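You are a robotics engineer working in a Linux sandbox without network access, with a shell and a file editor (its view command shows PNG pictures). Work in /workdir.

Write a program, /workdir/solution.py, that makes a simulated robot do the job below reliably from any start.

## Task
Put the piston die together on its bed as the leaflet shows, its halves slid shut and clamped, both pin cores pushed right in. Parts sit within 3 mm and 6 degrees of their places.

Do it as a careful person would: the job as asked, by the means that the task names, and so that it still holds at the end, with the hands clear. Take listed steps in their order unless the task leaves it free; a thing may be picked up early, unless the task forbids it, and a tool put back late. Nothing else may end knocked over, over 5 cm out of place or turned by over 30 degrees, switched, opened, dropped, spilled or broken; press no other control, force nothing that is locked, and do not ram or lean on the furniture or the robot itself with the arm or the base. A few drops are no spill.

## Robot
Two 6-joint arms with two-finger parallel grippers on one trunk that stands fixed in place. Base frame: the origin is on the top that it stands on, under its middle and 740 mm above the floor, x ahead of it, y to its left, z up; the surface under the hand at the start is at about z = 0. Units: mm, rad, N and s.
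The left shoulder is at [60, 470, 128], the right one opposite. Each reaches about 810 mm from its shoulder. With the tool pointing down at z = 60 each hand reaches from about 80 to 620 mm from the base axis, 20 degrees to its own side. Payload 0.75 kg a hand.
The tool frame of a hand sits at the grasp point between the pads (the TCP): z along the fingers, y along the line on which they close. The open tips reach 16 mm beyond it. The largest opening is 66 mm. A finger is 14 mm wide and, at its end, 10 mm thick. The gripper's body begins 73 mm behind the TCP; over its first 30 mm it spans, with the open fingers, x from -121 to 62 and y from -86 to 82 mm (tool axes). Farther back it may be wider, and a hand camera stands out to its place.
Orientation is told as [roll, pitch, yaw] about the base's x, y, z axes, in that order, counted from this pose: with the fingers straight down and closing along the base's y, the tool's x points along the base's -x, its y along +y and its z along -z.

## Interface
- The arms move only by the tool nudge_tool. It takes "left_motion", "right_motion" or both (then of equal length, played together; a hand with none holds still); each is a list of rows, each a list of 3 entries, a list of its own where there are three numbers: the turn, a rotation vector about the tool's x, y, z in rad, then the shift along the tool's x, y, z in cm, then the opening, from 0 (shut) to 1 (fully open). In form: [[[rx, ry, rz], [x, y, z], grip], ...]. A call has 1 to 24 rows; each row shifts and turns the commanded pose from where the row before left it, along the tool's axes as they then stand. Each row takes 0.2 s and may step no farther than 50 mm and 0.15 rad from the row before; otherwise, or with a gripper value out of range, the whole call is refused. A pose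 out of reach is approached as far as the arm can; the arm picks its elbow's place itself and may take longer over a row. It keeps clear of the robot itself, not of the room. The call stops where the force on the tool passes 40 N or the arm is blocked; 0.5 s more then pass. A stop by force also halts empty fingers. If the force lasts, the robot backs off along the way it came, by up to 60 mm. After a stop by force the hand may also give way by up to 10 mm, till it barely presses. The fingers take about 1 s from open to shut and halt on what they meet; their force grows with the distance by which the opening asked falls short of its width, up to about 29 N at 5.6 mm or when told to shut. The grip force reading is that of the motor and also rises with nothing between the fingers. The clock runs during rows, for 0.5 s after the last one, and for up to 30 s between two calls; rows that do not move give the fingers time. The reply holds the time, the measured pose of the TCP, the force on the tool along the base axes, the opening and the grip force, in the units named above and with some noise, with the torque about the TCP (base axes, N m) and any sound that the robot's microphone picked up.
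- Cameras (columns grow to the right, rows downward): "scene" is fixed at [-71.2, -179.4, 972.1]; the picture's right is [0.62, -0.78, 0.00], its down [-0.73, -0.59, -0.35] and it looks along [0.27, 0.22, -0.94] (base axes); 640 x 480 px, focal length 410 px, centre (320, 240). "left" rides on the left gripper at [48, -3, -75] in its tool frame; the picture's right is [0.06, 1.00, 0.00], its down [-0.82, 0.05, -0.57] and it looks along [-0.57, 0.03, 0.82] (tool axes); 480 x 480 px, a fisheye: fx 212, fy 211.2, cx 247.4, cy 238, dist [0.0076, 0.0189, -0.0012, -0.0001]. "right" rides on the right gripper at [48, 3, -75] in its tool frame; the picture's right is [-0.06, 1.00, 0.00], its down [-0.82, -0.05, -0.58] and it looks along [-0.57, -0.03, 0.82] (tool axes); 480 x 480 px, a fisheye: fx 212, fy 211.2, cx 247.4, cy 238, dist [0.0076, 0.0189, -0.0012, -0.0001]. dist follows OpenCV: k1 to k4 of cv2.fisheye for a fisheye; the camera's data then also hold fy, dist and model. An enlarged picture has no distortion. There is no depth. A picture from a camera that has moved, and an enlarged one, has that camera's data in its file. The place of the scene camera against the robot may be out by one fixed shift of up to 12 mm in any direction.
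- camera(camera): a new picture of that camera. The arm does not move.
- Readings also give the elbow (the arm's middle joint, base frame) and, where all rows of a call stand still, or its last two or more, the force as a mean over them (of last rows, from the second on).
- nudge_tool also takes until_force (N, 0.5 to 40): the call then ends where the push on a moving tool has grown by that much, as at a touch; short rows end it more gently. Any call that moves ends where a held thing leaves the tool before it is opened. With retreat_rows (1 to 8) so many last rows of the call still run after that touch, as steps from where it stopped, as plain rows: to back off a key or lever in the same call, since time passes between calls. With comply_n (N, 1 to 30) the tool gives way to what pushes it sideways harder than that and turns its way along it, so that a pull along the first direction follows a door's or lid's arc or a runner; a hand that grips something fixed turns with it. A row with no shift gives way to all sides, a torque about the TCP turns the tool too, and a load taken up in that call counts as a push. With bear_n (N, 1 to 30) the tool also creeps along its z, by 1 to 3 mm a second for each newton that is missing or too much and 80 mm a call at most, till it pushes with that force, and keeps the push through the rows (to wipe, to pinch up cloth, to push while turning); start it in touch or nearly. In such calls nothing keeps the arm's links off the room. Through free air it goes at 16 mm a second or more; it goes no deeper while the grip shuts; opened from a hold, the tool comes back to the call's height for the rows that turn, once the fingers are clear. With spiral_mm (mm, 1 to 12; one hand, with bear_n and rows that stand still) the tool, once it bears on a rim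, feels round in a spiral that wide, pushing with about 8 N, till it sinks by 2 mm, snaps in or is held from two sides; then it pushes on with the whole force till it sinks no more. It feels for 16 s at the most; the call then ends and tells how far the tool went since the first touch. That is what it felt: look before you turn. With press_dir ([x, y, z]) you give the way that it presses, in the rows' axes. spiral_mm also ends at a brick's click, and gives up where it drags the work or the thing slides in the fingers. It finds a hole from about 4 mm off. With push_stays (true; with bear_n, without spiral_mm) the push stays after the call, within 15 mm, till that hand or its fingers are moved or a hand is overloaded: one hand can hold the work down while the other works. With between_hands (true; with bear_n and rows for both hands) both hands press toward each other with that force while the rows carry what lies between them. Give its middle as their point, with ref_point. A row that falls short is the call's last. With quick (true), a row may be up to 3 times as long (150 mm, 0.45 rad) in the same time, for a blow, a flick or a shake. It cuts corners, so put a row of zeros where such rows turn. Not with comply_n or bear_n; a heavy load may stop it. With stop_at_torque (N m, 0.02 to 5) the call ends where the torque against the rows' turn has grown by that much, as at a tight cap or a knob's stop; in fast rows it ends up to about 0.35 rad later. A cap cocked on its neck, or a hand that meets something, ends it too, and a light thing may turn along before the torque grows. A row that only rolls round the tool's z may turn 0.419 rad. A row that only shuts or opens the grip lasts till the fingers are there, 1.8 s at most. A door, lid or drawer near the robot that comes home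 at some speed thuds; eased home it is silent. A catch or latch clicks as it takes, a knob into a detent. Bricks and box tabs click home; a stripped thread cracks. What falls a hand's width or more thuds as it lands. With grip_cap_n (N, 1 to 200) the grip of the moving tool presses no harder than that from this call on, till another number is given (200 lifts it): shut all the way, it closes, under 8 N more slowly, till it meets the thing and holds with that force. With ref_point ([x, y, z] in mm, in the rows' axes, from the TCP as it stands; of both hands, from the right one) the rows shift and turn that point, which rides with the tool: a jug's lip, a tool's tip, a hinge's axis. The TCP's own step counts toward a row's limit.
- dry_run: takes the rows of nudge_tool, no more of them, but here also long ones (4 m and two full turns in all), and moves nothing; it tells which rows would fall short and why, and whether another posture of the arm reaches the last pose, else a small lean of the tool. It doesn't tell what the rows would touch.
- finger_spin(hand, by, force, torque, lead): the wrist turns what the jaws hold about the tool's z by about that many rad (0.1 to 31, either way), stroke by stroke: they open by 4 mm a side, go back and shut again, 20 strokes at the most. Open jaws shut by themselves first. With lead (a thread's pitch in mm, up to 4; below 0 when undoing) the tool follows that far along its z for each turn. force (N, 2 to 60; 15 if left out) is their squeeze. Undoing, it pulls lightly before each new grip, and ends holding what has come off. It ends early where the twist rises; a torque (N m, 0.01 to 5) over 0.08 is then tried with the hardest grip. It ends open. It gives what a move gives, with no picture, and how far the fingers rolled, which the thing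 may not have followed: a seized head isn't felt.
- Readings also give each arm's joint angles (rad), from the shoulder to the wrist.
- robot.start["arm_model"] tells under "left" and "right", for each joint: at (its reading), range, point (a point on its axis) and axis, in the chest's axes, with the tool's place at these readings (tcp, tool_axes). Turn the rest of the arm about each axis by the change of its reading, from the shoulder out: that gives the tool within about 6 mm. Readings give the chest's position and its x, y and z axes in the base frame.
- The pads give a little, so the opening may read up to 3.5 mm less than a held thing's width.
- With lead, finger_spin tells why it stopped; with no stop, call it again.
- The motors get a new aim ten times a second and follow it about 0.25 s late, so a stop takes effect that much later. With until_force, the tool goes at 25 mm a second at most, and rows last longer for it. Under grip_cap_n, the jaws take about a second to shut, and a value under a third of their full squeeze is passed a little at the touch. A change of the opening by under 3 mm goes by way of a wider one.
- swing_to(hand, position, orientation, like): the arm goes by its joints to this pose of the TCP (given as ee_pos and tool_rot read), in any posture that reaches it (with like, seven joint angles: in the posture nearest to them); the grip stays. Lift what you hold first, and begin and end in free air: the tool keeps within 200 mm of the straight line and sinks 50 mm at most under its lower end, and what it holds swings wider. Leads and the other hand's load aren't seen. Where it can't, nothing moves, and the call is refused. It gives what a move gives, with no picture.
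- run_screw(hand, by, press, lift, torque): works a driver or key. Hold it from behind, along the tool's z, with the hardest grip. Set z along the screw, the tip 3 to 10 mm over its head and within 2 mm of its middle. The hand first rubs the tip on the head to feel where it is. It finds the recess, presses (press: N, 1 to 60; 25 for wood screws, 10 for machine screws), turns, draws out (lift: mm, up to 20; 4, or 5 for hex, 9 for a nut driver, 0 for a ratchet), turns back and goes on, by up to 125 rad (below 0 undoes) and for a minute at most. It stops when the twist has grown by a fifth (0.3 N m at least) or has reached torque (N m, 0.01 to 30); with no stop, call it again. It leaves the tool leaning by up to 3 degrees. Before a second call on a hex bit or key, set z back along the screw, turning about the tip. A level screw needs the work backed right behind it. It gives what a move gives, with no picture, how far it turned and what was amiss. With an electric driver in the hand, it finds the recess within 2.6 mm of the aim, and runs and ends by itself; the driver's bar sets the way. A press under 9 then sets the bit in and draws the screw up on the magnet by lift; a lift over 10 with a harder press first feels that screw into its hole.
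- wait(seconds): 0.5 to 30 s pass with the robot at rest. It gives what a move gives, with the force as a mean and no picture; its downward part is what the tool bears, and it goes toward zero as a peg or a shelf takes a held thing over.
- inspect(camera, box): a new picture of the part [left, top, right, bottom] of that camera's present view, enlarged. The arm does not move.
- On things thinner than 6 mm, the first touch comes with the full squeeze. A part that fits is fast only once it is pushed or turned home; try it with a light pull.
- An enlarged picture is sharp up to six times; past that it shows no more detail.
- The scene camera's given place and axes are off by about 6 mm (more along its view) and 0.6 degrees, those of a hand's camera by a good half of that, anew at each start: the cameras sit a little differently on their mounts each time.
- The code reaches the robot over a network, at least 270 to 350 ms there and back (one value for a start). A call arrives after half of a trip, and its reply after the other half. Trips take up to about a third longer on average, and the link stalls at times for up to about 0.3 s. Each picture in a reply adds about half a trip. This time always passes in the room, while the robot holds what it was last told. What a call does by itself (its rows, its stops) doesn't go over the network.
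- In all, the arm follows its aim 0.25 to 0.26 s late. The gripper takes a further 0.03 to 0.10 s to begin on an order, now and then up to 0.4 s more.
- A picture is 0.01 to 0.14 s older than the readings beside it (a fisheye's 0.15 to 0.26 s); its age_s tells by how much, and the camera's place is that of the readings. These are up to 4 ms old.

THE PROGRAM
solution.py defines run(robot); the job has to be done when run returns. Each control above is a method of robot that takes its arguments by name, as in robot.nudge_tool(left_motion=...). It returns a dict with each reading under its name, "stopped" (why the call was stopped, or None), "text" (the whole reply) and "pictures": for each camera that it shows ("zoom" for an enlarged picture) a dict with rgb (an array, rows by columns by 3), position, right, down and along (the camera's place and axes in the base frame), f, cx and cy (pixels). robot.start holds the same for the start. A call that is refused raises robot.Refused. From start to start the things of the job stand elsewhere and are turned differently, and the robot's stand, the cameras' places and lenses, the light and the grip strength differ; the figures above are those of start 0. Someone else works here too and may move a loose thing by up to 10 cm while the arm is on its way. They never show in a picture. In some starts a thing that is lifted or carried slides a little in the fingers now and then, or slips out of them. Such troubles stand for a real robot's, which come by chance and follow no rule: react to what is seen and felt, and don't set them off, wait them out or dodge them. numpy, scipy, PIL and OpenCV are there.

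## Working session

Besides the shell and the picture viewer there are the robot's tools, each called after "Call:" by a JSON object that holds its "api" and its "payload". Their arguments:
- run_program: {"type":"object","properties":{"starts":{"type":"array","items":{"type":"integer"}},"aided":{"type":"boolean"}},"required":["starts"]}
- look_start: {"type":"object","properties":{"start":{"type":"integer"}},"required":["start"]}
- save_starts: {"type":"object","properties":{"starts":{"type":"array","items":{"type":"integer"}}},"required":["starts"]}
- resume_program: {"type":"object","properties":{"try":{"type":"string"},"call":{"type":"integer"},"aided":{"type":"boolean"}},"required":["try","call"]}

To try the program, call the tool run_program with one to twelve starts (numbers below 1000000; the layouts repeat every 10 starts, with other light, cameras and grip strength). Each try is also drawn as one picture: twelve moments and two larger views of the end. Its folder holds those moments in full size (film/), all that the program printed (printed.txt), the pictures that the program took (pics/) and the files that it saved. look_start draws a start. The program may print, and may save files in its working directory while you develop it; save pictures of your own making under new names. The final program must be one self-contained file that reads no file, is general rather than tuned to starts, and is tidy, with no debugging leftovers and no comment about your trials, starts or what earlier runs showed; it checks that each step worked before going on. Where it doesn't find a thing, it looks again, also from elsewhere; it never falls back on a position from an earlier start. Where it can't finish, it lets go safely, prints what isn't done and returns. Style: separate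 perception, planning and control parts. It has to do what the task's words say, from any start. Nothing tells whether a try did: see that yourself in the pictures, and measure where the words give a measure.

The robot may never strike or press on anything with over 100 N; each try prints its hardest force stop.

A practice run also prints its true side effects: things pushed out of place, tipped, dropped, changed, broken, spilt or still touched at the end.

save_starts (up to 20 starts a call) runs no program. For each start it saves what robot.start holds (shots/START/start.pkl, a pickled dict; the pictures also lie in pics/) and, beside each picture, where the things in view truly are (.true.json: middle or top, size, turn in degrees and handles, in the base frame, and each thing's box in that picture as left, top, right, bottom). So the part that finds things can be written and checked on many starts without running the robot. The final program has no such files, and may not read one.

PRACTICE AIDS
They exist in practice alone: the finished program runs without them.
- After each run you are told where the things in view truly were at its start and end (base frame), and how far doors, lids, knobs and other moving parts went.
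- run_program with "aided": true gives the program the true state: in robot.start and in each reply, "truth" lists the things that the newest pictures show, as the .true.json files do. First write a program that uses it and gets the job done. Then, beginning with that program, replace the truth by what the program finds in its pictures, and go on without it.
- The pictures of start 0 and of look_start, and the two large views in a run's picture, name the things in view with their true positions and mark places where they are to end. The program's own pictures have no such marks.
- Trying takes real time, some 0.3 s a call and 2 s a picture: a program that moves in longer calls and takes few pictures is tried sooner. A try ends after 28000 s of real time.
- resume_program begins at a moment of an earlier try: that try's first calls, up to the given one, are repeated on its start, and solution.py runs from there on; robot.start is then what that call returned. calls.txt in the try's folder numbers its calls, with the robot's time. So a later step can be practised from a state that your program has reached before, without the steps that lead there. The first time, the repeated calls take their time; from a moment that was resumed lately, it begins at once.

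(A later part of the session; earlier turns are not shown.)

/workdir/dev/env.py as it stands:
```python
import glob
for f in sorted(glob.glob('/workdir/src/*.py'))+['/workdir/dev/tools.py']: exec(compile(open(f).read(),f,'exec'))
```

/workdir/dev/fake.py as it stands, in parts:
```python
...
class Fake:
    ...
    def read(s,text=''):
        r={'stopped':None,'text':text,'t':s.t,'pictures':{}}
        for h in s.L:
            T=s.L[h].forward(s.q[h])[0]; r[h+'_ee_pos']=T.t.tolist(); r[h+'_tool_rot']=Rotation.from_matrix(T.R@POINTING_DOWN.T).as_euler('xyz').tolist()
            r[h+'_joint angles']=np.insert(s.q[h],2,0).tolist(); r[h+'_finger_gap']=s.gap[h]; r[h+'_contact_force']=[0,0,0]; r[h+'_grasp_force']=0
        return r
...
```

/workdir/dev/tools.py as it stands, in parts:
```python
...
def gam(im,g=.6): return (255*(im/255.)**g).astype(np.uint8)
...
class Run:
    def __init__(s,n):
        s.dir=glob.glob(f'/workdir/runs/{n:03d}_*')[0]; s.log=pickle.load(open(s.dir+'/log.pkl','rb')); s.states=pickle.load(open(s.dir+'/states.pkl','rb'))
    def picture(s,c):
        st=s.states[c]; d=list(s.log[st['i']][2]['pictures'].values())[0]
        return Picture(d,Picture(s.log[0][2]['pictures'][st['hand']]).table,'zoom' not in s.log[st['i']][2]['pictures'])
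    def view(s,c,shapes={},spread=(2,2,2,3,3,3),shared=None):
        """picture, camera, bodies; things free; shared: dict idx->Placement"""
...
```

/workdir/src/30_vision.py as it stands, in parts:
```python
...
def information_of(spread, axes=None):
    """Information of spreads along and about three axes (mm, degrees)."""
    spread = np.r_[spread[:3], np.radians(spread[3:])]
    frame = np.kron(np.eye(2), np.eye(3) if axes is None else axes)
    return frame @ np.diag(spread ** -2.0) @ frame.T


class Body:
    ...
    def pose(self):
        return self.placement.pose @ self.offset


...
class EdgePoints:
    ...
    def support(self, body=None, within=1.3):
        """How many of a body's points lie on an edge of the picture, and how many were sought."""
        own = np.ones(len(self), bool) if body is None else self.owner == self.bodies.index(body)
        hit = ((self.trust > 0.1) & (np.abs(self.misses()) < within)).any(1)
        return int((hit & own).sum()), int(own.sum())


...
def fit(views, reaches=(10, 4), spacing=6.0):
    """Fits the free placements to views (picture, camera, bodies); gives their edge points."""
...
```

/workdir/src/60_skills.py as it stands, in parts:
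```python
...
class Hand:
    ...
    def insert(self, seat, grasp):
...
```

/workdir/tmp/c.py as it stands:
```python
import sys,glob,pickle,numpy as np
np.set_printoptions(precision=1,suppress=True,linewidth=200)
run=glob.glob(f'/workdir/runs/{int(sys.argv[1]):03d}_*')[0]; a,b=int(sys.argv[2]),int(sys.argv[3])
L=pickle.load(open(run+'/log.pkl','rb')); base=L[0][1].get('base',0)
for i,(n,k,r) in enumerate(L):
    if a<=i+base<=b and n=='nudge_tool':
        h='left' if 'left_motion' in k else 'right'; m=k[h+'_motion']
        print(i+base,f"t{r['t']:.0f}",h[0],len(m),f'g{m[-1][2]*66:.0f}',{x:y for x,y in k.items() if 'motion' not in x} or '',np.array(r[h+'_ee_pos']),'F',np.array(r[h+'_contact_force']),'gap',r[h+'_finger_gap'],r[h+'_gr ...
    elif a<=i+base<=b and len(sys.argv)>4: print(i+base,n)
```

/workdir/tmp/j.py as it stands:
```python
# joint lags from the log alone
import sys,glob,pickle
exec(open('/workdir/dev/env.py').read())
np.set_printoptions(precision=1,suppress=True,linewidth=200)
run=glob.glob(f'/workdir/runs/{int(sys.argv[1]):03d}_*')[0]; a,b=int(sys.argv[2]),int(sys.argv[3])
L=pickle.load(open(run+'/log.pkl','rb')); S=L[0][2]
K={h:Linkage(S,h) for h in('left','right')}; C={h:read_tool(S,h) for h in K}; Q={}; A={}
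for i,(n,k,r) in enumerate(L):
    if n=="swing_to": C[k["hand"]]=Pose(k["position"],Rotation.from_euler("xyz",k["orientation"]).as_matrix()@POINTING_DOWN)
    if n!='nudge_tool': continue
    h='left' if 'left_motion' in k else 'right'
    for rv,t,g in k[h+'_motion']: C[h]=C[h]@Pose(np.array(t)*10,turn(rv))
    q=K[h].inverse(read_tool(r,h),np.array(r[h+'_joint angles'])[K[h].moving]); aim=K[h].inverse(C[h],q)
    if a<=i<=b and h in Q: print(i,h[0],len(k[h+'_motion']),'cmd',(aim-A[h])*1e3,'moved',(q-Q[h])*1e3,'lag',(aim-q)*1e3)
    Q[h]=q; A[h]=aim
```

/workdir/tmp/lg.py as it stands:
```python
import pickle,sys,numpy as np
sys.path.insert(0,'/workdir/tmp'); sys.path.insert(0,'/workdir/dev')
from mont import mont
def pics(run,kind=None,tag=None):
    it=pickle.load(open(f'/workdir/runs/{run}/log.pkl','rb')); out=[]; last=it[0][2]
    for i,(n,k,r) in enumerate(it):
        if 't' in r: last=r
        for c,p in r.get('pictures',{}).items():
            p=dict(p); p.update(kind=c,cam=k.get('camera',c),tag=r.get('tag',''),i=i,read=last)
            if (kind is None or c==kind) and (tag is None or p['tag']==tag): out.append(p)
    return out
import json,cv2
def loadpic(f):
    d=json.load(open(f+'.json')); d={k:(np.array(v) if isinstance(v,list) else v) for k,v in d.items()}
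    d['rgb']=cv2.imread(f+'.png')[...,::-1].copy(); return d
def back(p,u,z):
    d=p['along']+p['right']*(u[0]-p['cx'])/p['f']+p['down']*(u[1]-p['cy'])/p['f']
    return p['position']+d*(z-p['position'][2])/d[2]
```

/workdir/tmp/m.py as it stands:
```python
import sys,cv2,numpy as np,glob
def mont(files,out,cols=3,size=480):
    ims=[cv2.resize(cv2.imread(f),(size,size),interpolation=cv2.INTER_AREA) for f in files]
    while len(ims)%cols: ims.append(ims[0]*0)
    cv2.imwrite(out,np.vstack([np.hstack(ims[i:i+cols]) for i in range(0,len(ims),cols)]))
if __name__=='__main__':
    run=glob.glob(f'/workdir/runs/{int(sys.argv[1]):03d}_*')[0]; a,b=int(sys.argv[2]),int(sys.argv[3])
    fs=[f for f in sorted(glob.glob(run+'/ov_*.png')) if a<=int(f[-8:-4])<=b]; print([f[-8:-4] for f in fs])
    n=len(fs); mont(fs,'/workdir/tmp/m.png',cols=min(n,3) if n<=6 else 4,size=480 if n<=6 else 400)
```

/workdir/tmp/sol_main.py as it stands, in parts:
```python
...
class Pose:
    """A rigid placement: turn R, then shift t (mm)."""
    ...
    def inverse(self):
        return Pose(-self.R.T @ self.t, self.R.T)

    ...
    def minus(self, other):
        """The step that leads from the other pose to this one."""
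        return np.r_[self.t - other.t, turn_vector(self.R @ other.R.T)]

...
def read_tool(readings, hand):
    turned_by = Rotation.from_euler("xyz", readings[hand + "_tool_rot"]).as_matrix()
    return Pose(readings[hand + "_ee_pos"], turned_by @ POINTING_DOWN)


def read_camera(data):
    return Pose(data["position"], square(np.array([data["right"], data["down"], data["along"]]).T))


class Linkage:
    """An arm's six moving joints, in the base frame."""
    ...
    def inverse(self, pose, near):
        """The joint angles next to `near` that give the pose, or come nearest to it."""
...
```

```bash
cd /workdir && head -150 runs/020_start0/printed.txt | cut -c1-120; python - <<'E'
import sys; sys.path.insert(0,'tmp')
from m import mont
r='runs/020_start9/'
mont([r+f'ov_{i:04d}.png' for i in (24,27,44,46,63,80,97,113)],'tmp/m.png',4,480)
E
```

```text
survey: [] [213.61  49.22  -0.  ] 2.192480956295886
== 0 right side core at call 16
  [17] grasp left 2.95 [1.   0.03 0.  ] [ 1.    0.04 -0.  ]
  [25] at grasp [-0.16 -0.97 -0.8 ]
  [27] held True  [1.13 0.22 0.33] [ 0.16  0.47 -0.58] 10.5
  [34] line 7.95 [-0.4  -0.62 -0.  ] 0.50
  [36] line 6.25 [ 0.42 -0.74 -0.  ] 0.28
  [38] line 3.25 [ 0.62 -0.28 -0.  ] 0.28
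  [40] line 2.10 [-0.31  0.6   0.  ] 0.41
  [42] line 2.04 [-0.43  0.77  0.  ] 0.39
  [44] line 2.01 [-0.37  0.8   0.  ] 0.56
  [45] feed 15.93 [ 0.43 -0.71 -0.  ] [-0.3  0.3  3.5]
  [46] fed 15.90
  [50] line 6.04 [-0.36  2.5   0.  ] 0.11
  [52] line 6.45 [-1.74  0.97  0.  ] 0.13
  [54] line 7.25 [ 0.5  -0.12 -0.  ] 0.49
  [56] line 6.63 [ 1.69 -2.25 -0.  ] 1.36
  [58] line 5.10 [ 0.94 -1.29 -0.  ] 1.23
  [60] line 5.29 [ 0.97 -1.63 -0.  ] 1.39
  [61] feed 16.61 [ 0.33 -1.43 -0.  ] [ 1.8 -4.8  2. ]
  [62] feed 16.45 [ 0.64 -1.82 -0.  ] [-1.8  5.4  0.3]
  [63] fed 16.56
  [67] line 7.60 [-2.1  -3.14 -0.  ] 0.31
  [69] line 6.80 [-1.87 -2.16 -0.  ] 0.42
  [71] line 6.48 [-1.6  -2.02 -0.  ] 0.46
  [73] line 5.46 [-1.   -0.95 -0.  ] 0.42
  [75] line 5.14 [-0.91 -0.89 -0.  ] 0.43
  [77] line 2.49 [-1.09  0.03  0.  ] 0.52
  [78] feed 14.11 [1.48 1.   0.  ] [ 1.9 -5.7 -1. ]
  [79] feed 11.04 [1.77 1.2  0.  ] [ 2.5 -4.9 -0.9]
  [80] feed 8.48 [2.3 0.7 0. ] [-1.7  7.5 -0.8]
  [81] feed 2.99 [2.21 0.67 0.  ] [-2.7  8.1  1.9]
  [82] feed 1.21 [2.17 0.56 0.  ] [-2.8  9.5  7.1]
  [83] feed 1.22 [2.15 0.46 0.  ] [-3.2 10.8  8.7]
  [84] held True  [ 0.12 -0.1  -0.18] [ 0.9  -0.7  -0.24] 10.5
  [84] fed 1.21
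  [89] done True [2.65 1.05 0.8 ]
== 1 left side core at call 89
  [90] grasp left 8.54 [-1.   -0.04  0.  ] [-1.   -0.04  0.  ]
  [98] at grasp [-0.62 -0.48  0.48]
  [107] line 4.43 [-2.44  1.97  0.  ] 0.09
  [109] line 3.78 [-1.51 -1.35 -0.  ] 0.91
  [111] line 3.42 [-0.58 -0.66 -0.  ] 0.82
  [113] line 2.61 [-0.5  -0.31 -0.  ] 0.76
  [114] feed 12.10 [-1.05  0.06  0.  ] [-1.1  2.7  1.9]
  [115] feed 9.55 [-1.03 -0.26 -0.  ] [-1.9  2.4  0.9]
  [116] feed 1.08 [-0.93  0.32  0.  ] [-0.4 -0.4  6.6]
  [117] feed 1.01 [-0.98  0.11  0.  ] [-3.1  3.3 13.8]
  [118] fed 0.44
  [123] done True [3.02 0.93 0.59]
== 2 wedge core at call 123
  [124] grasp left 5.09 [ 0.03 -1.    0.02] [-0.04  1.    0.  ]
  [131] at grasp [ 0.61  0.15 -0.66]
  [139] held True  [-0.11  0.06  0.49] [-0.25 -0.02 -0.2 ] 37.3
  [141] line 7.56 [ 0.2  -1.38 -0.  ] 0.33
  [143] line 6.04 [ 0.2  -0.83 -0.  ] 0.21
  [145] line 3.63 [ 0.04 -0.75 -0.  ] 0.09
  [147] line 3.15 [-0.02 -0.88 -0.  ] 0.11
  [149] line 2.79 [-0.12 -0.77 -0.  ] 0.07
  [151] line 2.49 [ 0.75 -0.29 -0.  ] 0.17
  [152] feed 44.53 [ 1.3  -0.47 -0.  ] [ 0.2  0.3 -0.3]
  [153] feed 41.89 [ 0.29 -0.82 -0.  ] [0.5 0.2 0. ]
  [154] feed 33.29 [ 0.18 -0.64 -0.  ] [ 0.  -0.1 -0.1]
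  [155] feed 25.84 [ 0.91 -0.78 -0.  ] [0.4 0.5 0. ]
  [156] feed 18.98 [ 0.39 -0.13 -0.  ] [ 0.6 -0.9  0.7]
  [157] feed 13.65 [-0.24 -0.42 -0.  ] [-0.8 -0.1 -0.3]
  [158] feed 11.25 [-0.49 -0.35 -0.  ] [ 0.2 -0.1  1.4]
  [159] feed 8.97 [-0.24 -0.17 -0.  ] [ 0.  -0.3  0.8]
  [160] feed 2.07 [ 0.04 -0.22 -0.  ] [-0.5 -0.3  1.1]
  [161] feed -0.09 [ 0.02 -0.1  -0.  ] [-1.2  4.5  4.2]
  [162] feed -0.08 [ 0.02 -0.1  -0.  ] [-1.2  4.4  9.9]
  [163] held True  [-0.3  -0.05 -0.29] [ 0.35 -2.15  0.3 ] 37.3
  [163] fed -0.32
  [168] done False [-0.08  4.59  8.5 ]
== 3 left half at call 168
  [169] grasp left 3.44 [-0.98  0.18 -0.  ] [-1.   -0.04  0.  ]
  [176] at grasp [0.68 0.42 0.93]
  [178] held True  [0.15 0.78 0.19] [ 0.05  0.15 -0.47] 11.2
  [183] held True slip [-1.97 -0.46  2.08] [  0.14 -12.6   -2.31] 10.7
  [185] held True  [-0.16  0.06  0.22] [-0.08 -1.68  0.02] 10.7
  [185] line 7.78 [ 3.76 -0.99 -0.  ] 2.27
  [187] line 5.06 [ 1.59 -0.49 -0.  ] 1.24
  [189] line 3.17 [-0.02  0.12  0.  ] 0.59
  [190] feed 6.93 [ 1.41 -0.62 -0.  ] [-1.4 -0.1 -6. ]
  [191] feed 5.01 [ 0.22 -0.91 -0.  ] [-2.   1.4 -4.7]
  [192] feed 1.24 [-0.27  0.11  0.  ] [-3.3  4.4 -3.6]
  [193] feed 0.95 [-0.33 -1.25 -0.  ] [-5.2  4.9  1.2]
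  [194] fed 0.28
  [197] slid [0.12 0.52 0.93] [-3.4  9.  -4.1]
  [202] done True [-0.01  0.44  0.52]
== 4 right half at call 202
  [204] grasp right 3.65 [ 0.97 -0.22  0.  ] [ 1.    0.04 -0.  ]
  [212] at grasp [-0.13 -0.12 -1.14]
  [214] held True  [ 0.55  1.08 -0.2 ] [-0.26  0.2  -0.07] 11.8
  [219] held True slip [ 0.68 -1.06 -2.84] [ 2.54  7.29 -1.79] 11.3
  [221] held True  [-0.19 -0.11  0.31] [-1.4  -1.3  -0.87] 11.3
  [221] line 7.72 [1.32 2.19 0.  ] 1.92
  [223] line 6.19 [1.02 2.47 0.  ] 0.44
  [225] line 6.20 [1.03 2.1  0.  ] 0.45
  [227] line 5.73 [0.95 2.15 0.  ] 0.50
  [229] line 2.20 [0.41 0.2  0.  ] 0.53
  [230] feed 9.00 [0.55 1.11 0.  ] [ 1.9  6.3 -7.4]
  [231] fed 9.32
  [233] held True  [ 0.27 -0.1   0.24] [-0.04  1.75  0.52] 11.3
  [235] held True slip [-1.29  0.53 -0.04] [-0.55 -6.21 -2.05] 11.3
  [235] line 9.71 [-5.56 -1.46 -0.  ] 6.29
  [237] held True  [0.14 0.25 0.55] [-0.39  0.44 -0.58] 11.3
  [237] line 6.06 [0.16 2.08 0.  ] 0.84
  [239] line 6.11 [2.73 1.17 0.  ] 0.53
  [241] line 2.70 [0.54 1.92 0.  ] 0.39
  [243] line 2.85 [0.38 0.41 0.  ] 0.22
  [244] feed 6.64 [-0.57 -1.38 -0.  ] [ 2.6  8.5 -8. ]
  [245] feed 3.96 [ 1.21 -0.6  -0.  ] [ 3.5  6.3 -6.8]
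  [246] feed 1.61 [0.21 0.33 0.  ] [ 3.2  6.3 -2.2]
  [247] feed 1.47 [-0.01  0.3   0.  ] [-1.  -6.8 -2.3]
  [248] held True  [-0.61 -0.22  0.58] [-1.25  0.45 -0.59] 11.1
  [248] fed 0.93
  [251] slid [1.23 0.48 0.42] [ -2.1 -11.8  -0.1]
  [256] done True [-0.14  0.56  0.84]
== 5 far clamp at call 256
  [259] grasp left 3.71 [-0.95 -0.32  0.  ] [1.   0.03 0.  ]
  [266] at grasp [-0.57 -0.27 -0.  ]
  [276] line 7.90 [-1.66  0.23  0.  ] 0.47
  [278] line 6.44 [-2.06 -1.82  0.  ] 0.84
  [280] line 3.95 [-0.32 -0.58  0.  ] 0.46
  [282] line 3.52 [-0.38 -0.38  0.  ] 0.16
  [283] feed 17.24 [-0.36  0.61  0.  ] [ 0.6 -0.5  0.9]
  [284] feed 13.52 [-0.2   0.29  0.  ] [ 0.3 -0.5 -0.3]
  [285] feed 6.68 [-0.3   0.51  0.  ] [-0.1 -0.2  1. ]
  [286] feed 0.09 [ 0.04 -0.25  0.  ] [-1.4  2.9  5.1]
  [287] feed 0.09 [ 0.03 -0.34  0.  ] [-1.1  2.8 10.9]
  [288] fed -0.16
  [293] done True [2.67 0.74 1.27]
== 6 near clamp at call 293
  [294] grasp left 3.87 [-1.   -0.02  0.  ] [-1.   -0.04  0.  ]
  [302] at grasp [0.32 0.13 0.67]
  [311] line 9.89 [ 1.86 -0.48  0.  ] 0.69
  [313] line 4.67 [1.69 0.34 0.  ] 0.37
  [315] line 3.20 [1.25 0.64 0.  ] 0.27
  [317] line 1.50 [1.75 0.61 0.  ] 0.25
  [319] line -0.15 [1.29 0.84 0.  ] 0.46
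  [321] line 0.18 [-0.21 -0.16  0.  ] 0.45
  [322] feed 14.65 [ 0.03 -0.72  0.  ] [-0.2  0.6 -0.2]
  [323] feed 7.69 [ 0.43 -0.55  0.  ] [-0.1  1.2  0.7]
  [324] feed 1.51 [ 0.57 -0.8   0.  ] [0.6 0.3 9.4]
  [325] feed 1.46 [ 0.45 -0.93  0.  ] [-0.3  2.1 12.5]
  [326] fed 1.88
  [331] done True [3.76 0.67 1.19]
```

View /workdir/tmp/m.png

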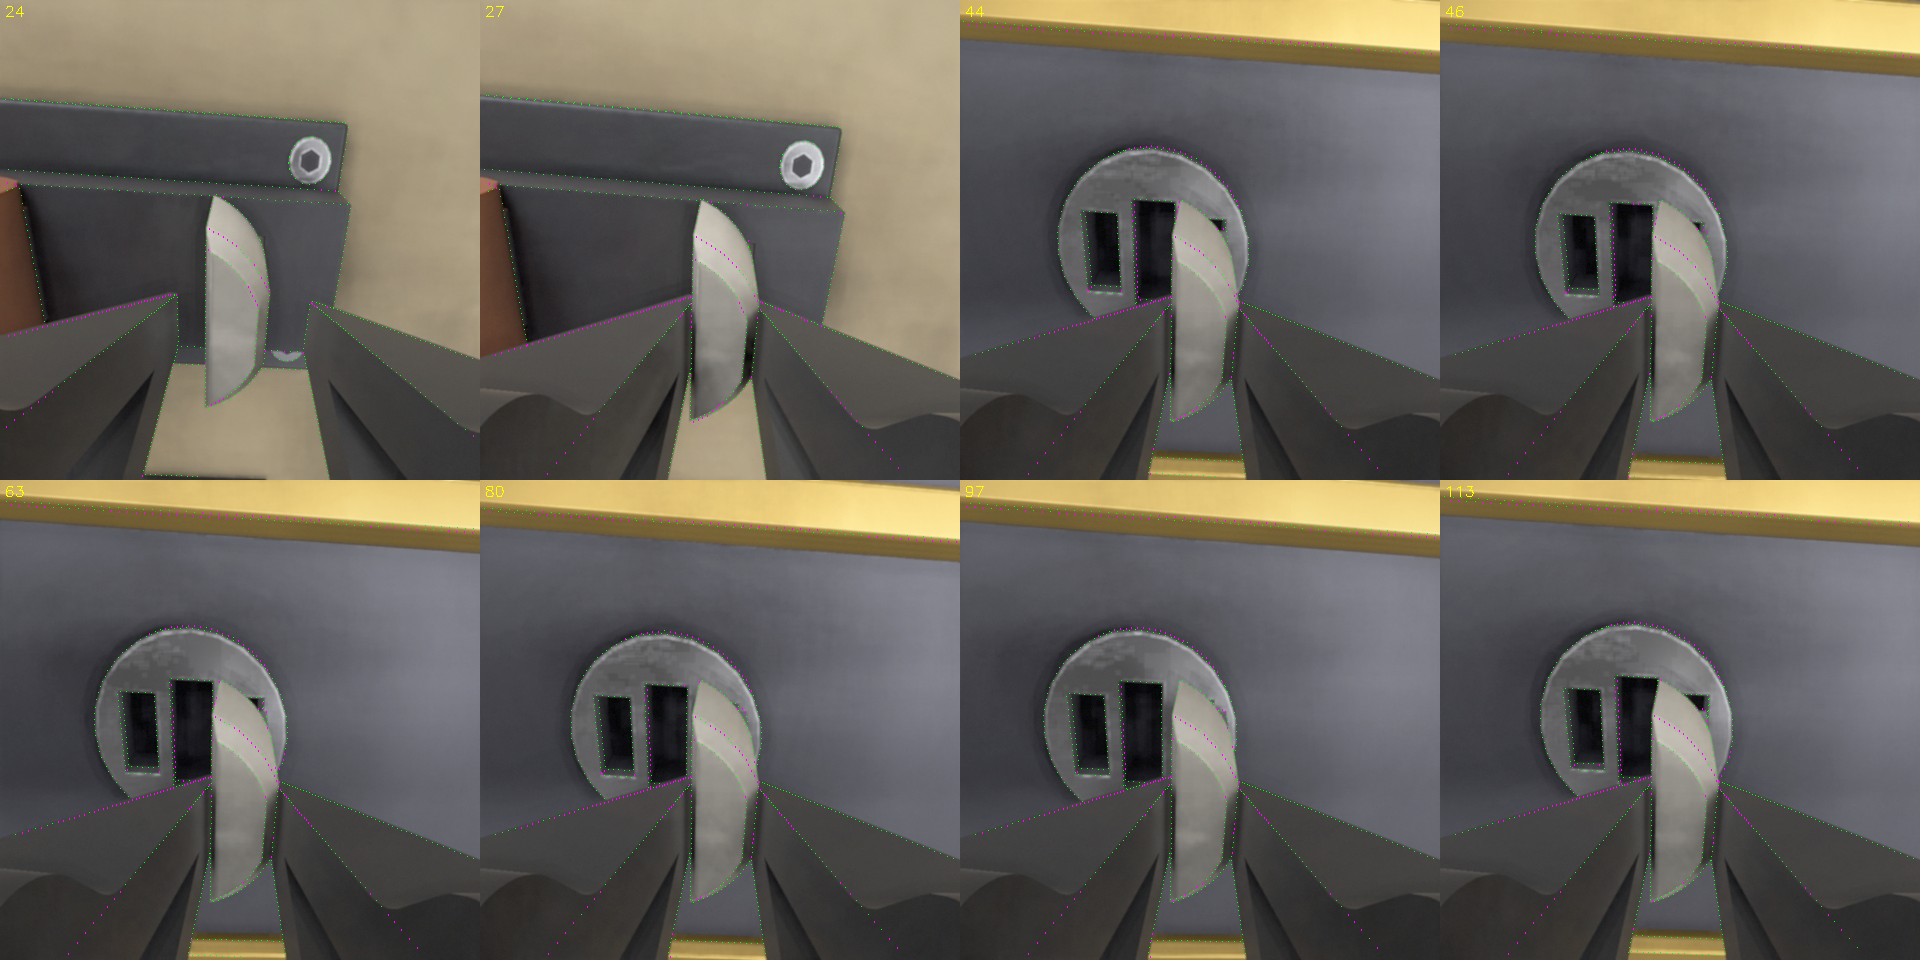

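```bash
cd /workdir && sed -i 's/s.dir=glob.glob(f.\/workdir\/runs\/{n:03d}_\*.)\[0\]/s.dir=glob.glob(f"\/workdir\/runs\/{n:03d}_start{start}")[0]/; s/def __init__(s,n):$/def __init__(s,n,start="*"):/' dev/tools.py && sed -i "s/run=glob.glob(f'\/workdir\/runs\/{int(sys.argv\[1\]):03d}_\*')\[0\]/run=glob.glob('\/workdir\/runs\/%03d_start%s'%(int(sys.argv[1].split(':')[0]),(sys.argv[1].split(':')+['*'])[1]))[0]/" tmp/m.py tmp/c.py tmp/j.py && python - <<'E'
exec(open('/workdir/dev/env.py').read())
r=Run(20,0)
ims=[]
for c in (34,84,88,118,122,167):
    im=gam(r.picture(c).rgb,.6); ims.append(cv2.resize(im[60:380,80:400],None,fx=2,fy=2,interpolation=cv2.INTER_CUBIC))
cv2.imwrite('tmp/m.png',np.vstack([np.hstack(ims[:3]),np.hstack(ims[3:])])[...,::-1])
E
```

```text
(no output)
```

View /workdir/tmp/m.png

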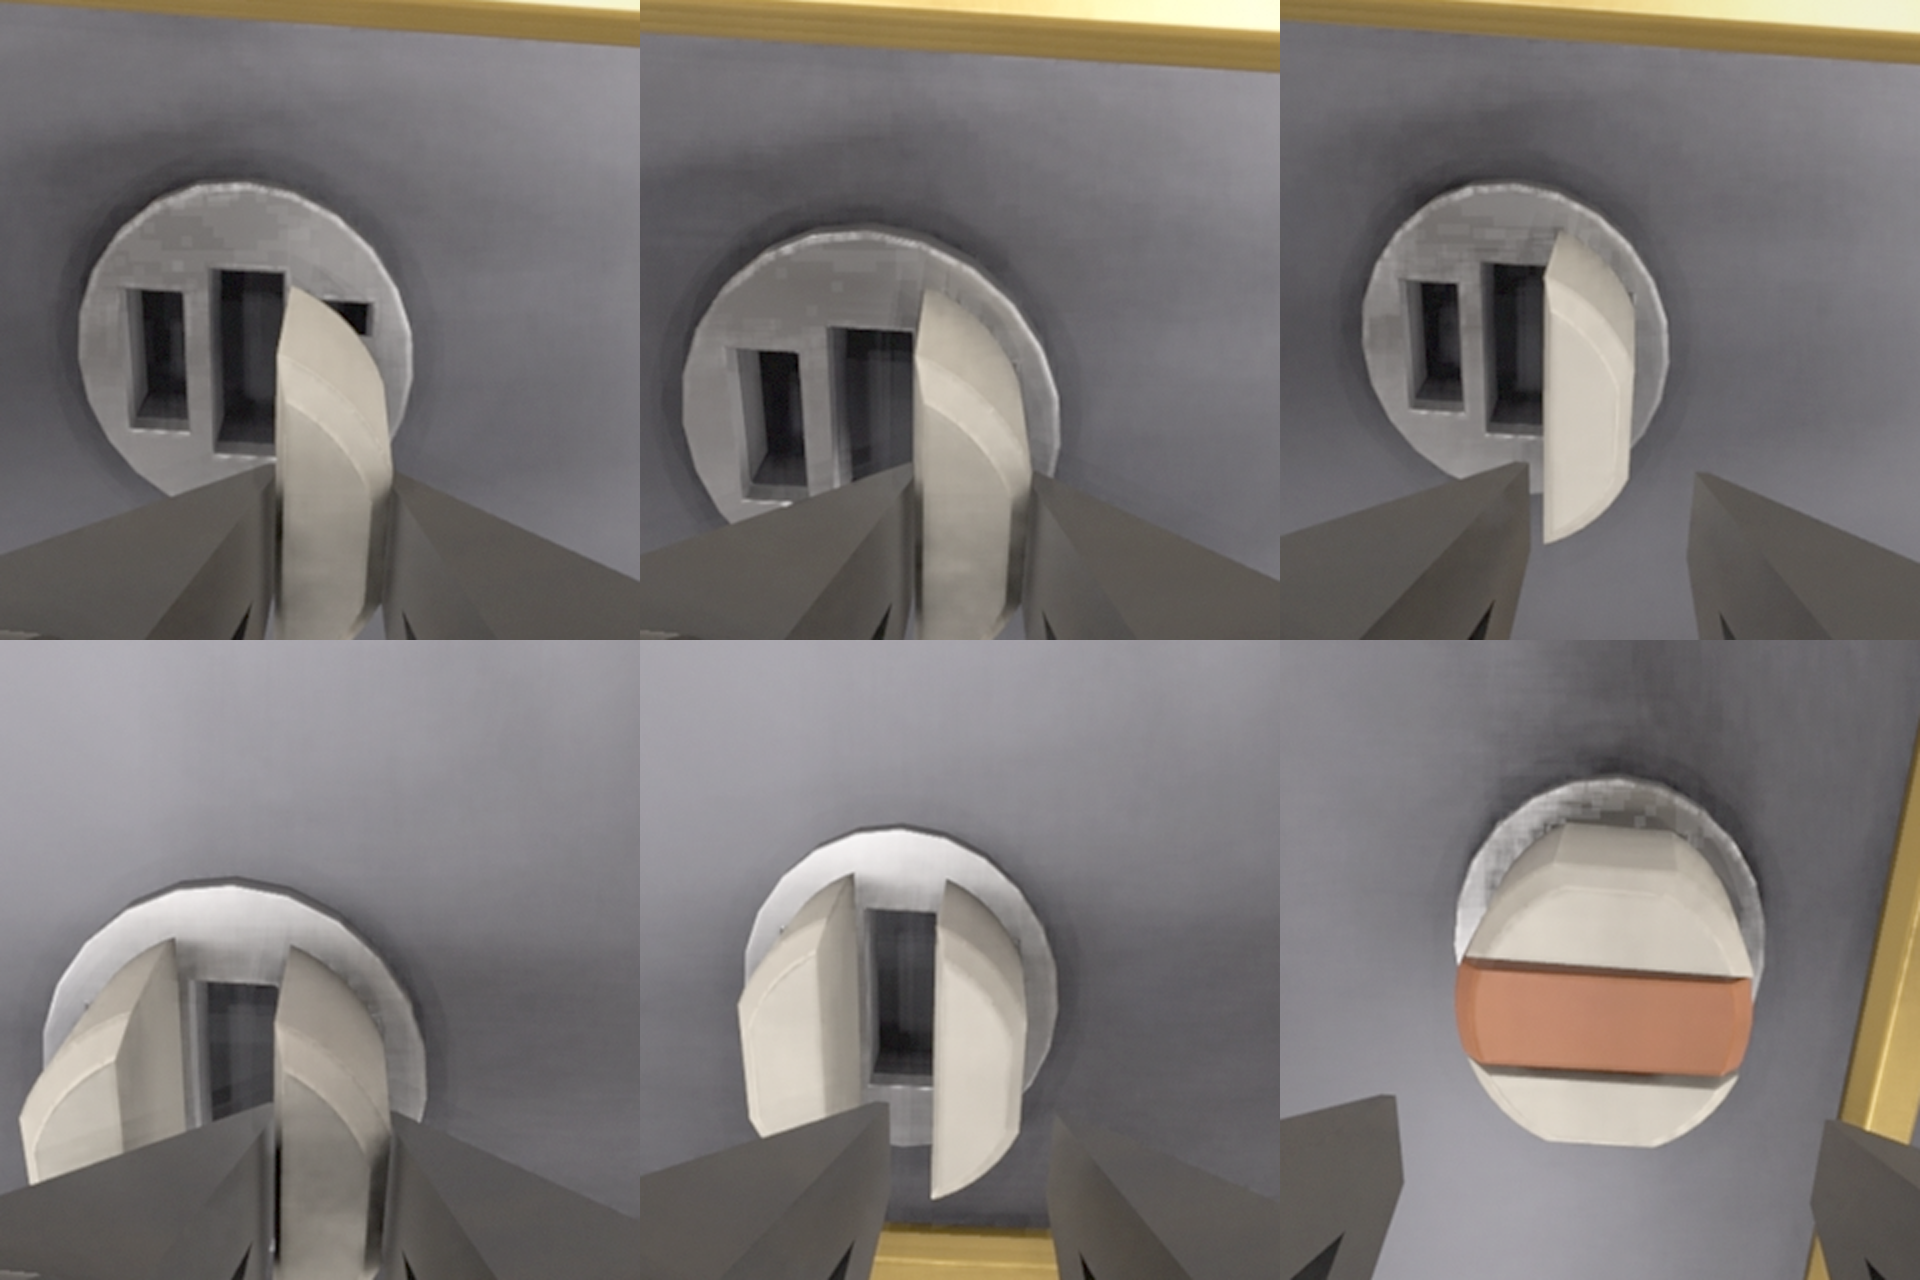

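```bash
cd /workdir && cat > tmp/b1.py <<'E'
exec(open('/workdir/dev/env.py').read())
np.set_printoptions(precision=2,suppress=True,linewidth=200)
def series(r,calls):
    S=r.log[0][2]; prev=None; first=None
    for c in calls:
        if c not in r.states: continue
        st=r.states[c]; h=st['hand']; K=Linkage(S,h); mount=read_tool(S,h).inverse@read_camera(S['pictures'][h])
        rep=r.log[st['i']][2]; d=list(rep['pictures'].values())[0]
        if 'zoom' not in rep['pictures']: continue
        j=st['i']
        while r.log[j][0]!='nudge_tool': j-=1
        q0=K.inverse(read_tool(r.log[j][2],h),np.array(r.log[j][2][h+'_joint angles'])[K.moving])
        q=K.inverse(read_camera(d)@mount.inverse,q0)
        pic,cam,B=r.view(c); est=cam.pose; cam.information=information_of((5,5,5,1.0,1.0,1.0))
        for b in B[1:]: b.matched=False
        ps=fit([(pic,cam,B)],(5,3,2),3)[0]
        off=est.inverse@Pose(*st['tool']); tip=[3.5,0,50]
        V=(cam.pose@off)(tip); Rd=(read_camera(d)@off)(tip); E=(est@off)(tip)
        if first is None: first=V-Rd
        if prev: print(c,'dq',np.round((q-prev[2])*1e3,0),'late',np.round((q-q0)*1e3,0),'read',Rd-prev[1],'vis-read',V-Rd-first,'vis-est',V-E,'rot',np.degrees(cam.pose.minus(est)[3:]),ps.support())
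        prev=(V,Rd,q)
series(Run(20,9),range(30,114)); print(); series(Run(20,0),range(30,89))
E
OMP_NUM_THREADS=1 python tmp/b1.py
```

```text
34 dq [ -6.  19.  26.   3. -43. -16.] late [ 3.  1. -2. -1.  0.  5.] read [  2.56  -0.35 -17.47] vis-read [-0.45  0.1   0.22] vis-est [ 0.06 -0.27 -0.92] rot [1.81 0.09 0.04] (461, 632)
36 dq [-0.  6.  3. -5. -3. 15.] late [ 3.  2. -4.  0.  1.  4.] read [ 1.09  1.37 -4.03] vis-read [-0.48  0.23  0.31] vis-est [ 0.02 -0.16 -0.28] rot [1.26 0.1  0.03] (436, 610)
38 dq [ 0.  1.  7. -0. -9. -4.] late [ 4.  0. -2. -1. -0.  6.] read [-0.15 -0.1  -2.51] vis-read [-0.3   0.44  0.29] vis-est [ 0.03 -0.08 -0.25] rot [1.06 0.18 0.04] (421, 598)
40 dq [-0. -0.  2.  3. -1. -8.] late [ 3.  2. -3.  1.  1.  4.] read [-0.65  0.08 -0.49] vis-read [-0.33  0.42  0.36] vis-est [ 0.02 -0.08 -0.24] rot [1.03 0.21 0.05] (439, 606)
42 dq [0. 0. 0. 0. 0. 0.] late [ 4.  1. -2. -1. -0.  5.] read [-0.14  0.18 -0.19] vis-read [-0.28  0.43  0.32] vis-est [ 0.03 -0.06 -0.2 ] rot [0.9  0.19 0.05] (441, 606)
44 dq [-0.  0.  0.  0.  0. -0.] late [ 4.  2. -3. -1.  1.  5.] read [-0.04  0.17 -0.19] vis-read [-0.3   0.46  0.22] vis-est [ 0.02 -0.04 -0.29] rot [0.9  0.25 0.06] (431, 603)
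46 dq [-1.  1.  2. -0. -6. -0.] late [ 3.  2. -5. -0.  2.  5.] read [ 0.64 -0.57 -0.84] vis-read [-0.46  0.62  0.1 ] vis-est [ 0.02 -0.02 -0.31] rot [0.76 0.23 0.04] (415, 588)
48 dq [ -1. -21.   7.   1.  -1.   0.] late [ 3.  1. -2. -0.  0.  4.] read [-0.06 -0.05  8.53] vis-read [-0.34  0.12  0.32] vis-est [ 0.01 -0.14 -0.  ] rot [ 0.54 -0.05  0.  ] (448, 612)
50 dq [ 0. -3.  9. -0. -3.  0.] late [ 4.  2. -4. -0.  2.  5.] read [-0.68  1.58 -1.08] vis-read [-0.3   0.22  0.45] vis-est [ 0.06 -0.14 -0.  ] rot [0.63 0.07 0.02] (440, 615)
52 dq [  1.  -1.   5.   3. -14.  -3.] late [ 4.  1. -3. -0.  0.  5.] read [-0.56 -2.47 -0.78] vis-read [-0.16  0.31  0.36] vis-est [ 0.04 -0.1  -0.18] rot [0.71 0.21 0.01] (449, 628)
54 dq [ 1. -2.  9. -1. -7. 10.] late [ 4.  1. -2. -1. -0.  5.] read [-0.69  0.76 -1.72] vis-read [-0.32  0.17  0.  ] vis-est [ 0.06 -0.11 -0.32] rot [0.95 0.39 0.07] (441, 634)
56 dq [ 0. -1.  3. -0. -3. -5.] late [ 3.  2. -3.  0.  1.  4.] read [-0.04  0.01 -0.32] vis-read [-0.32  0.18  0.32] vis-est [ 0.06 -0.12 -0.2 ] rot [0.88 0.34 0.07] (443, 630)
58 dq [-0. -1.  2. -0. -3. -0.] late [ 4.  2. -3. -0.  0.  4.] read [ 0.06 -0.05 -0.21] vis-read [-0.35  0.26  0.22] vis-est [ 0.06 -0.1  -0.29] rot [0.85 0.34 0.07] (434, 634)
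60 dq [ 0. -2.  3.  0. -3.  0.] late [ 4.  1. -3. -2.  1.  5.] read [-0.05 -0.04  0.19] vis-read [-0.23  0.21 -0.2 ] vis-est [ 0.05 -0.08 -0.3 ] rot [0.76 0.27 0.05] (437, 632)
63 dq [  0.  -9.  28.  -7. -31.  -4.] late [ 3. -1.  0. -0. -1.  4.] read [ 1.22  0.83 -3.3 ] vis-read [-0.32  0.08 -0.18] vis-est [ 0.04 -0.04 -0.17] rot [0.61 0.17 0.04] (422, 607)
65 dq [  0. -15.   4.   4.  12.  -2.] late [ 3.  2. -3. -1.  0.  5.] read [-1.62  2.57  6.23] vis-read [-0.41 -0.07 -0.29] vis-est [ 0.2  -0.24 -0.35] rot [1.42 0.62 0.03] (451, 672)
67 dq [ -2.  -2.   1.   2. -14.  -3.] late [ 4.  2. -4. -2.  2.  5.] read [ 1.53 -3.01  0.79] vis-read [-0.37 -0.05 -0.44] vis-est [ 0.07 -0.18 -0.26] rot [ 0.9   0.3  -0.01] (449, 630)
69 dq [  0.  23. -23.  -7.  33.   2.] late [ 3.  1. -3. -1.  1.  4.] read [ 0.76  3.19 -5.18] vis-read [-0.3   0.16 -0.48] vis-est [ 0.05 -0.08 -0.17] rot [ 0.85  0.22 -0.02] (441, 632)
71 dq [ -1.   7. -14.   2.   1.  -1.] late [ 3.  2. -2. -0. -1.  4.] read [ 0.97 -3.26  0.23] vis-read [-0.71  0.29 -0.01] vis-est [ 0.02 -0.08  0.07] rot [ 0.43 -0.04 -0.01] (435, 605)
73 dq [ 0.  0. -1.  2.  2.  0.] late [ 4.  2. -4. -1.  2.  5.] read [-0.68 -0.27  0.29] vis-read [-0.54  0.23 -0.45] vis-est [ 0.03 -0.02 -0.26] rot [ 0.6   0.24 -0.01] (423, 611)
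75 dq [ 0.  6. -0. -5.  8. -3.] late [ 3.  0. -1.  0. -1.  4.] read [ 0.39  2.54 -2.68] vis-read [-0.41  0.33  0.24] vis-est [ 0.04 -0.06  0.04] rot [ 0.39  0.07 -0.02] (403, 578)
77 dq [ -0.   5. -16.   3.  -3.  -0.] late [ 3.  1. -3. -0. -1.  4.] read [ 0.79 -5.29  2.22] vis-read [-0.45  0.56 -0.3 ] vis-est [-0.   -0.04 -0.23] rot [ 0.51  0.15 -0.04] (433, 606)
80 dq [ 0.  4. -1.  1.  7. 11.] late [ 4.  1. -3. -1.  1.  5.] read [-0.69  1.84 -1.8 ] vis-read [-0.4   0.46 -0.24] vis-est [ 0.02 -0.01 -0.24] rot [ 0.57  0.2  -0.02] (427, 602)
82 dq [ -1. -26.  20.   7.  -3.  -6.] late [ 3.  1. -2. -1.  1.  5.] read [-1.84  2.76  7.07] vis-read [-0.38 -0.13  0.  ] vis-est [ 0.07 -0.16 -0.13] rot [0.75 0.23 0.01] (432, 627)
84 dq [ 0. -1.  1.  2. -1. -0.] late [ 3.  1. -1. -1. -1.  5.] read [-0.47 -0.25  0.36] vis-read [-0.31  0.04  0.56] vis-est [ 0.08 -0.    0.01] rot [0.   0.26 0.03] (474, 654)
86 dq [  0.  -1.  16.   5. -25.  -8.] late [ 3.  0. -1.  1. -0.  4.] read [-0.76 -1.59 -3.9 ] vis-read [-0.11  0.11  0.11] vis-est [ 0.03 -0.1  -0.15] rot [0.67 0.1  0.02] (432, 633)
88 dq [-0. -1.  4. -7. -7.  7.] late [ 4.  3. -4. -1.  2.  5.] read [ 1.93  0.08 -0.67] vis-read [-0.23  0.14  0.17] vis-est [ 0.03 -0.09 -0.06] rot [0.58 0.12 0.01] (439, 620)
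90 dq [-0. -1.  1. -7. -5.  0.] late [ 3.  1. -3.  0.  0.  4.] read [ 1.96 -0.35  0.42] vis-read [-0.25  0.17  0.04] vis-est [ 0.   -0.02 -0.1 ] rot [ 0.31  0.05 -0.03] (429, 621)
92 dq [-0. -2.  5.  9. -5.  1.] late [ 4.  0. -1. -1.  0.  6.] read [-1.94 -0.34 -0.51] vis-read [-0.21 -0.21  0.06] vis-est [ 0.03 -0.05 -0.04] rot [0.36 0.05 0.01] (455, 641)
94 dq [ 0. -1.  1.  0. -1. -0.] late [ 4. -0. -1. -1. -0.  6.] read [-0.11  0.17  0.11] vis-read [-0.2  -0.24  0.03] vis-est [ 0.04 -0.06 -0.03] rot [0.43 0.08 0.02] (467, 643)
97 dq [  1.  -1.  12.  -1. -21.   3.] late [ 3.  1. -3. -1.  1.  5.] read [ 0.26 -1.2  -3.17] vis-read [-0.14  0.05 -0.16] vis-est [ 0.03 -0.01 -0.37] rot [0.67 0.46 0.04] (432, 615)
99 dq [  1. -16.  12.  -7.  20.   5.] late [ 4.  1. -2. -2. -1.  6.] read [-1.18  7.06  4.52] vis-read [-0.36  0.07 -0.67] vis-est [ 0.06 -0.11 -0.42] rot [1.06 0.45 0.08] (434, 658)
101 dq [ -0.  20. -44.   4.  41.  -9.] late [ 4.  1. -2. -1. -1.  4.] read [-0.19 -2.35  2.61] vis-read [-0.29 -0.01 -0.06] vis-est [ 0.09 -0.18 -0.11] rot [0.81 0.25 0.03] (473, 650)
103 dq [-1.  6. -3.  3. -9. -1.] late [ 3. -0.  0. -0. -2.  4.] read [ 0.44 -2.63 -1.85] vis-read [-0.39 -0.09  0.09] vis-est [ 0.03 -0.11 -0.02] rot [0.54 0.05 0.01] (433, 621)
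105 dq [ 0.  8. -5. -6. 10.  0.] late [ 3.  3. -4. -0.  2.  5.] read [ 0.78  1.87 -2.42] vis-read [-0.44  0.3   0.04] vis-est [ 0.03 -0.05  0.01] rot [ 0.32 -0.01 -0.  ] (434, 622)
107 dq [-0.  0.  0.  2. -1. -0.] late [ 4.  2. -2. -2. -1.  6.] read [-0.34 -0.24 -0.32] vis-read [-0.59  0.17  0.24] vis-est [ 0.01 -0.07  0.06] rot [ 0.36 -0.01  0.01] (428, 618)
109 dq [ 0.  1. -0.  0. -0.  0.] late [ 4.  2. -2. -2. -1.  6.] read [-0.03 -0.09 -0.29] vis-read [-0.55  0.2   0.14] vis-est [ 0.03 -0.05  0.01] rot [0.32 0.03 0.01] (424, 618)
111 dq [-1.  6. -3.  4.  6. -1.] late [ 3.  2. -3.  0.  1.  4.] read [-0.88  0.83 -2.37] vis-read [-0.62  0.24  0.02] vis-est [ 0.01 -0.05 -0.06] rot [0.45 0.06 0.01] (430, 629)
113 dq [ 2.  1. -1. -3. -4.  1.] late [ 3.  2. -4. -0.  1.  5.] read [ 0.29 -1.04 -0.05] vis-read [-0.49  0.31  0.01] vis-est [ 0.02 -0.04 -0.05] rot [0.43 0.1  0.01] (438, 622)

34 dq [ -2.  13.  17.   1. -30.  -3.] late [ 2.  5. -7.  2.  7.  0.] read [  1.08  -0.27 -10.68] vis-read [-0.2   0.04  0.71] vis-est [-0.07  0.06  0.29] rot [-0.42 -0.38 -0.04] (519, 629)
36 dq [-1.  0.  6. -4. -9. -4.] late [ 2.  5. -7.  1.  6.  2.] read [ 1.25  0.2  -1.62] vis-read [-0.42 -0.19  0.69] vis-est [-0.04  0.04  0.26] rot [-0.38 -0.29 -0.01] (516, 646)
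38 dq [ 1.  6.  2. -1. -3. -4.] late [ 2.  4. -5.  1.  5.  3.] read [-0.13  0.41 -3.11] vis-read [-0.09 -0.2   0.72] vis-est [-0.01  0.03  0.18] rot [-0.34 -0.2  -0.01] (517, 618)
40 dq [-1.  3. -1.  3.  4. -1.] late [ 1.  6. -9.  2.  9.  1.] read [-0.66  0.7  -1.09] vis-read [-0.4  -0.02  0.59] vis-est [-0.02  0.03  0.15] rot [-0.38 -0.2  -0.02] (522, 609)
42 dq [-0.  0. -0.  0.  2. -0.] late [ 2.  5. -7.  1.  7.  1.] read [-0.09  0.29 -0.07] vis-read [-0.39 -0.09  0.6 ] vis-est [-0.02  0.03  0.16] rot [-0.29 -0.17 -0.03] (513, 608)
44 dq [ 0.  2. -3. -0.  4.  1.] late [ 2.  4. -7. -0.  6.  3.] read [ 0.01  0.06 -0.07] vis-read [-0.34 -0.16  0.58] vis-est [-0.01  0.02  0.11] rot [-0.26 -0.12 -0.01] (507, 609)
46 dq [-2.  1. -2.  6. -8. -3.] late [ 2.  4. -6.  0.  5.  2.] read [ 0.22 -2.52 -0.16] vis-read [-0.4   0.2   0.75] vis-est [-0.01  0.02  0.19] rot [-0.33 -0.19 -0.01] (532, 626)
48 dq [  0. -13.   3.  -2.  25.   2.] late [ 2.  4. -6.  1.  6.  3.] read [-1.75  5.69  5.35] vis-read [-0.    0.02  0.23] vis-est [ 0.01 -0.   -0.07] rot [0.03 0.06 0.02] (505, 653)
50 dq [  3.  -1.   5.  -4. -12.   0.] late [ 2.  4. -7.  1.  7.  2.] read [ 0.03 -1.39 -1.04] vis-read [-0.26 -0.01  0.35] vis-est [-0.    0.02  0.01] rot [-0.1  -0.02 -0.  ] (511, 640)
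52 dq [ 1. -1. -0.  8. -4. -0.] late [ 2.  4. -7.  2.  6.  1.] read [-1.71 -1.83  0.62] vis-read [-0.08  0.13  0.05] vis-est [ 0.01  0.01 -0.06] rot [0.01 0.06 0.01] (500, 601)
54 dq [ -4.  -1.  -1.   0.  -6. -10.] late [ 2.  5. -7.  1.  6.  1.] read [ 2.42 -1.29  0.59] vis-read [-0.31  0.35  0.47] vis-est [-0.04  0.05  0.17] rot [-0.29 -0.2  -0.04] (515, 626)
56 dq [  1.  -2.   5.  -4. -14.   1.] late [ 2.  5. -8.  1.  8.  1.] read [ 1.44 -1.77 -0.54] vis-read [-0.34  0.18  0.45] vis-est [-0.02  0.05  0.14] rot [-0.32 -0.16 -0.01] (529, 672)
58 dq [ 2. -1.  7. -0. -5.  1.] late [ 2.  5. -8.  1.  7.  2.] read [-1.    0.85 -1.5 ] vis-read [-0.18  0.19  0.53] vis-est [-0.05  0.04  0.2 ] rot [-0.39 -0.22 -0.06] (525, 638)
60 dq [-0. -1.  1.  1. -3. -0.] late [ 2.  5. -8.  2.  6.  2.] read [ 0.16 -0.33  0.09] vis-read [-0.23  0.17  0.49] vis-est [0.   0.03 0.09] rot [-0.2  -0.08  0.02] (527, 662)
63 dq [  2.  19. -21.  -2.  16.   6.] late [ 2.  5. -9.  2.  8.  1.] read [-0.06 -1.45 -2.77] vis-read [-0.28  0.24  0.69] vis-est [-0.01  0.02  0.19] rot [-0.28 -0.21 -0.02] (527, 619)
65 dq [ -0.   6. -46.   4.  55.  -1.] late [ 2.  4. -7.  1.  5.  3.] read [-0.62 -1.81 10.27] vis-read [0.04 0.12 0.43] vis-est [-0.01  0.01  0.03] rot [-0.05 -0.05 -0.02] (502, 650)
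67 dq [ -1.  -2.  20.   1. -21.   1.] late [ 2.  4. -7.  1.  6.  2.] read [-0.15  1.72 -5.11] vis-read [0.07 0.11 0.24] vis-est [ 0.03  0.   -0.05] rot [0.03 0.05 0.06] (508, 639)
69 dq [ -2. -10.  19.   1. -19.  -5.] late [ 2.  3. -5.  1.  5.  3.] read [ 0.49  1.12 -0.94] vis-read [-0.22  0.1   0.49] vis-est [0.   0.02 0.08] rot [-0.18 -0.07  0.02] (526, 649)
71 dq [-0. -1.  3. -1. -4. -0.] late [ 2.  4. -6.  1.  6.  2.] read [ 0.27  0.11 -0.37] vis-read [-0.26  0.1   0.54] vis-est [-0.02  0.05  0.08] rot [-0.2  -0.09  0.  ] (511, 650)
73 dq [-1. -1.  5. -0. -4. -2.] late [ 2.  4. -7.  1.  7.  2.] read [ 0.41  0.95 -1.01] vis-read [-0.02  0.14  0.47] vis-est [0.01 0.02 0.02] rot [-0.08  0.    0.04] (517, 647)
75 dq [-0. -1.  2. -0. -3. -0.] late [ 2.  5. -8.  1.  7.  2.] read [ 0.2   0.01 -0.34] vis-read [-0.16  0.21  0.64] vis-est [-0.04  0.04  0.15] rot [-0.32 -0.17 -0.05] (523, 647)
77 dq [  0.  -1.  11.  -1. -11.   1.] late [ 3.  4. -6. -0.  5.  4.] read [ 0.01  0.97 -2.58] vis-read [-0.25  0.18  0.55] vis-est [-0.02  0.02  0.1 ] rot [-0.2  -0.11 -0.04] (527, 613)
84 dq [ -0.  39. -10.  -3.  -6.   7.] late [ 2.  5. -8.  2.  8.  2.] read [  1.11  -0.29 -15.31] vis-read [-0.02 -0.18  0.37] vis-est [0.04 0.01 0.06] rot [ 0.32 -0.17 -0.  ] (498, 546)
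88 dq [  1. -39. -59.  -1.  85.   8.] late [ 2.  4. -7.  2.  7.  2.] read [ 0.17 -3.27 34.47] vis-read [ 0.38  0.13 -0.18] vis-est [ 0.15  0.07 -0.41] rot [-0.03  0.42  0.03] (518, 719)
```

```bash
cd /workdir && cat > tmp/b2.py <<'E'
exec(open('/workdir/dev/env.py').read())
np.set_printoptions(precision=2,suppress=True,linewidth=200)
for r in (Run(20,9),Run(20,0)):
  S=r.log[0][2]
  for h in ('left','right'):
    m0=read_tool(S,h).inverse@read_camera(S['pictures'][h]); print(h,m0.t,S['pictures'][h]['position'],S['pictures'][h]['along'],S[h+'_ee_pos'])
    n=0
    for i,(name,k,rep) in enumerate(r.log):
        if name=='camera' and k['camera']==h:
            t=read_tool(r.log[i-1][2],h); c=read_camera(rep['pictures'][h]); m=t.inverse@c; d=c.minus(t@m0); n+=1
            if n<12: print(i,t.t,round(t.yaw),'tool',m.t,np.degrees(m.minus(m0)[3:]),'base',d[:3],np.degrees(d[3:]), [x for x in rep if x not in('pictures','text','tag')] if n==1 else '')
E
OMP_NUM_THREADS=1 python tmp/b2.py
```

```text
left [ 48.69  -3.27 -73.42] [240.1  -4.9 291.1] [ 0.57  0.04 -0.82] [288.3, -0.7, 217.4]
12 [223.5 148.2 210. ] -138 tool [ 48.47  -3.65 -73.67] [-0.01 -0.02 -0.03] base [ 0.08 -0.43  0.25] [ 0.01 -0.02  0.03] ['stopped', 'taken']
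14 [329.6 269.2 193.3] 25 tool [ 48.39  -3.76 -73.91] [ 0.01  0.   -0.03] base [ 0.1  -0.57  0.48] [-0.01  0.    0.03] 
16 [111.1 183.7 185.2] -80 tool [ 47.45  -3.64 -73.53] [-0.03 -0.05 -0.04] base [-0.14 -1.29  0.12] [-0.04 -0.03  0.04] 
20 [267.3 267.5 105.7] -151 tool [ 47.31  -2.42 -73.43] [-0.01  0.01 -0.07] base [-1.38 -0.86 -0.01] [-0.01 -0.01  0.07] 
31 [202.8 -14.3 100.6] 24 tool [ 46.84  -2.27 -73.67] [-0.05  0.09 -0.15] base [-1.83 -1.03  0.25] [-0.05 -0.09  0.15] Traceback (most recent call last):
  File "/workdir/tmp/b2.py", line 10, in <module>
    t=read_tool(r.log[i-1][2],h); c=read_camera(rep['pictures'][h]); m=t.inverse@c; d=c.minus(t@m0); n+=1
  File "/workdir/src/25_kin.py", line 9, in read_tool
    turned_by = Rotation.from_euler("xyz", readings[hand + "_tool_rot"]).as_matrix()
                                           ~~~~~~~~^^^^^^^^^^^^^^^^^^^^
KeyError: 'left_tool_rot'
```

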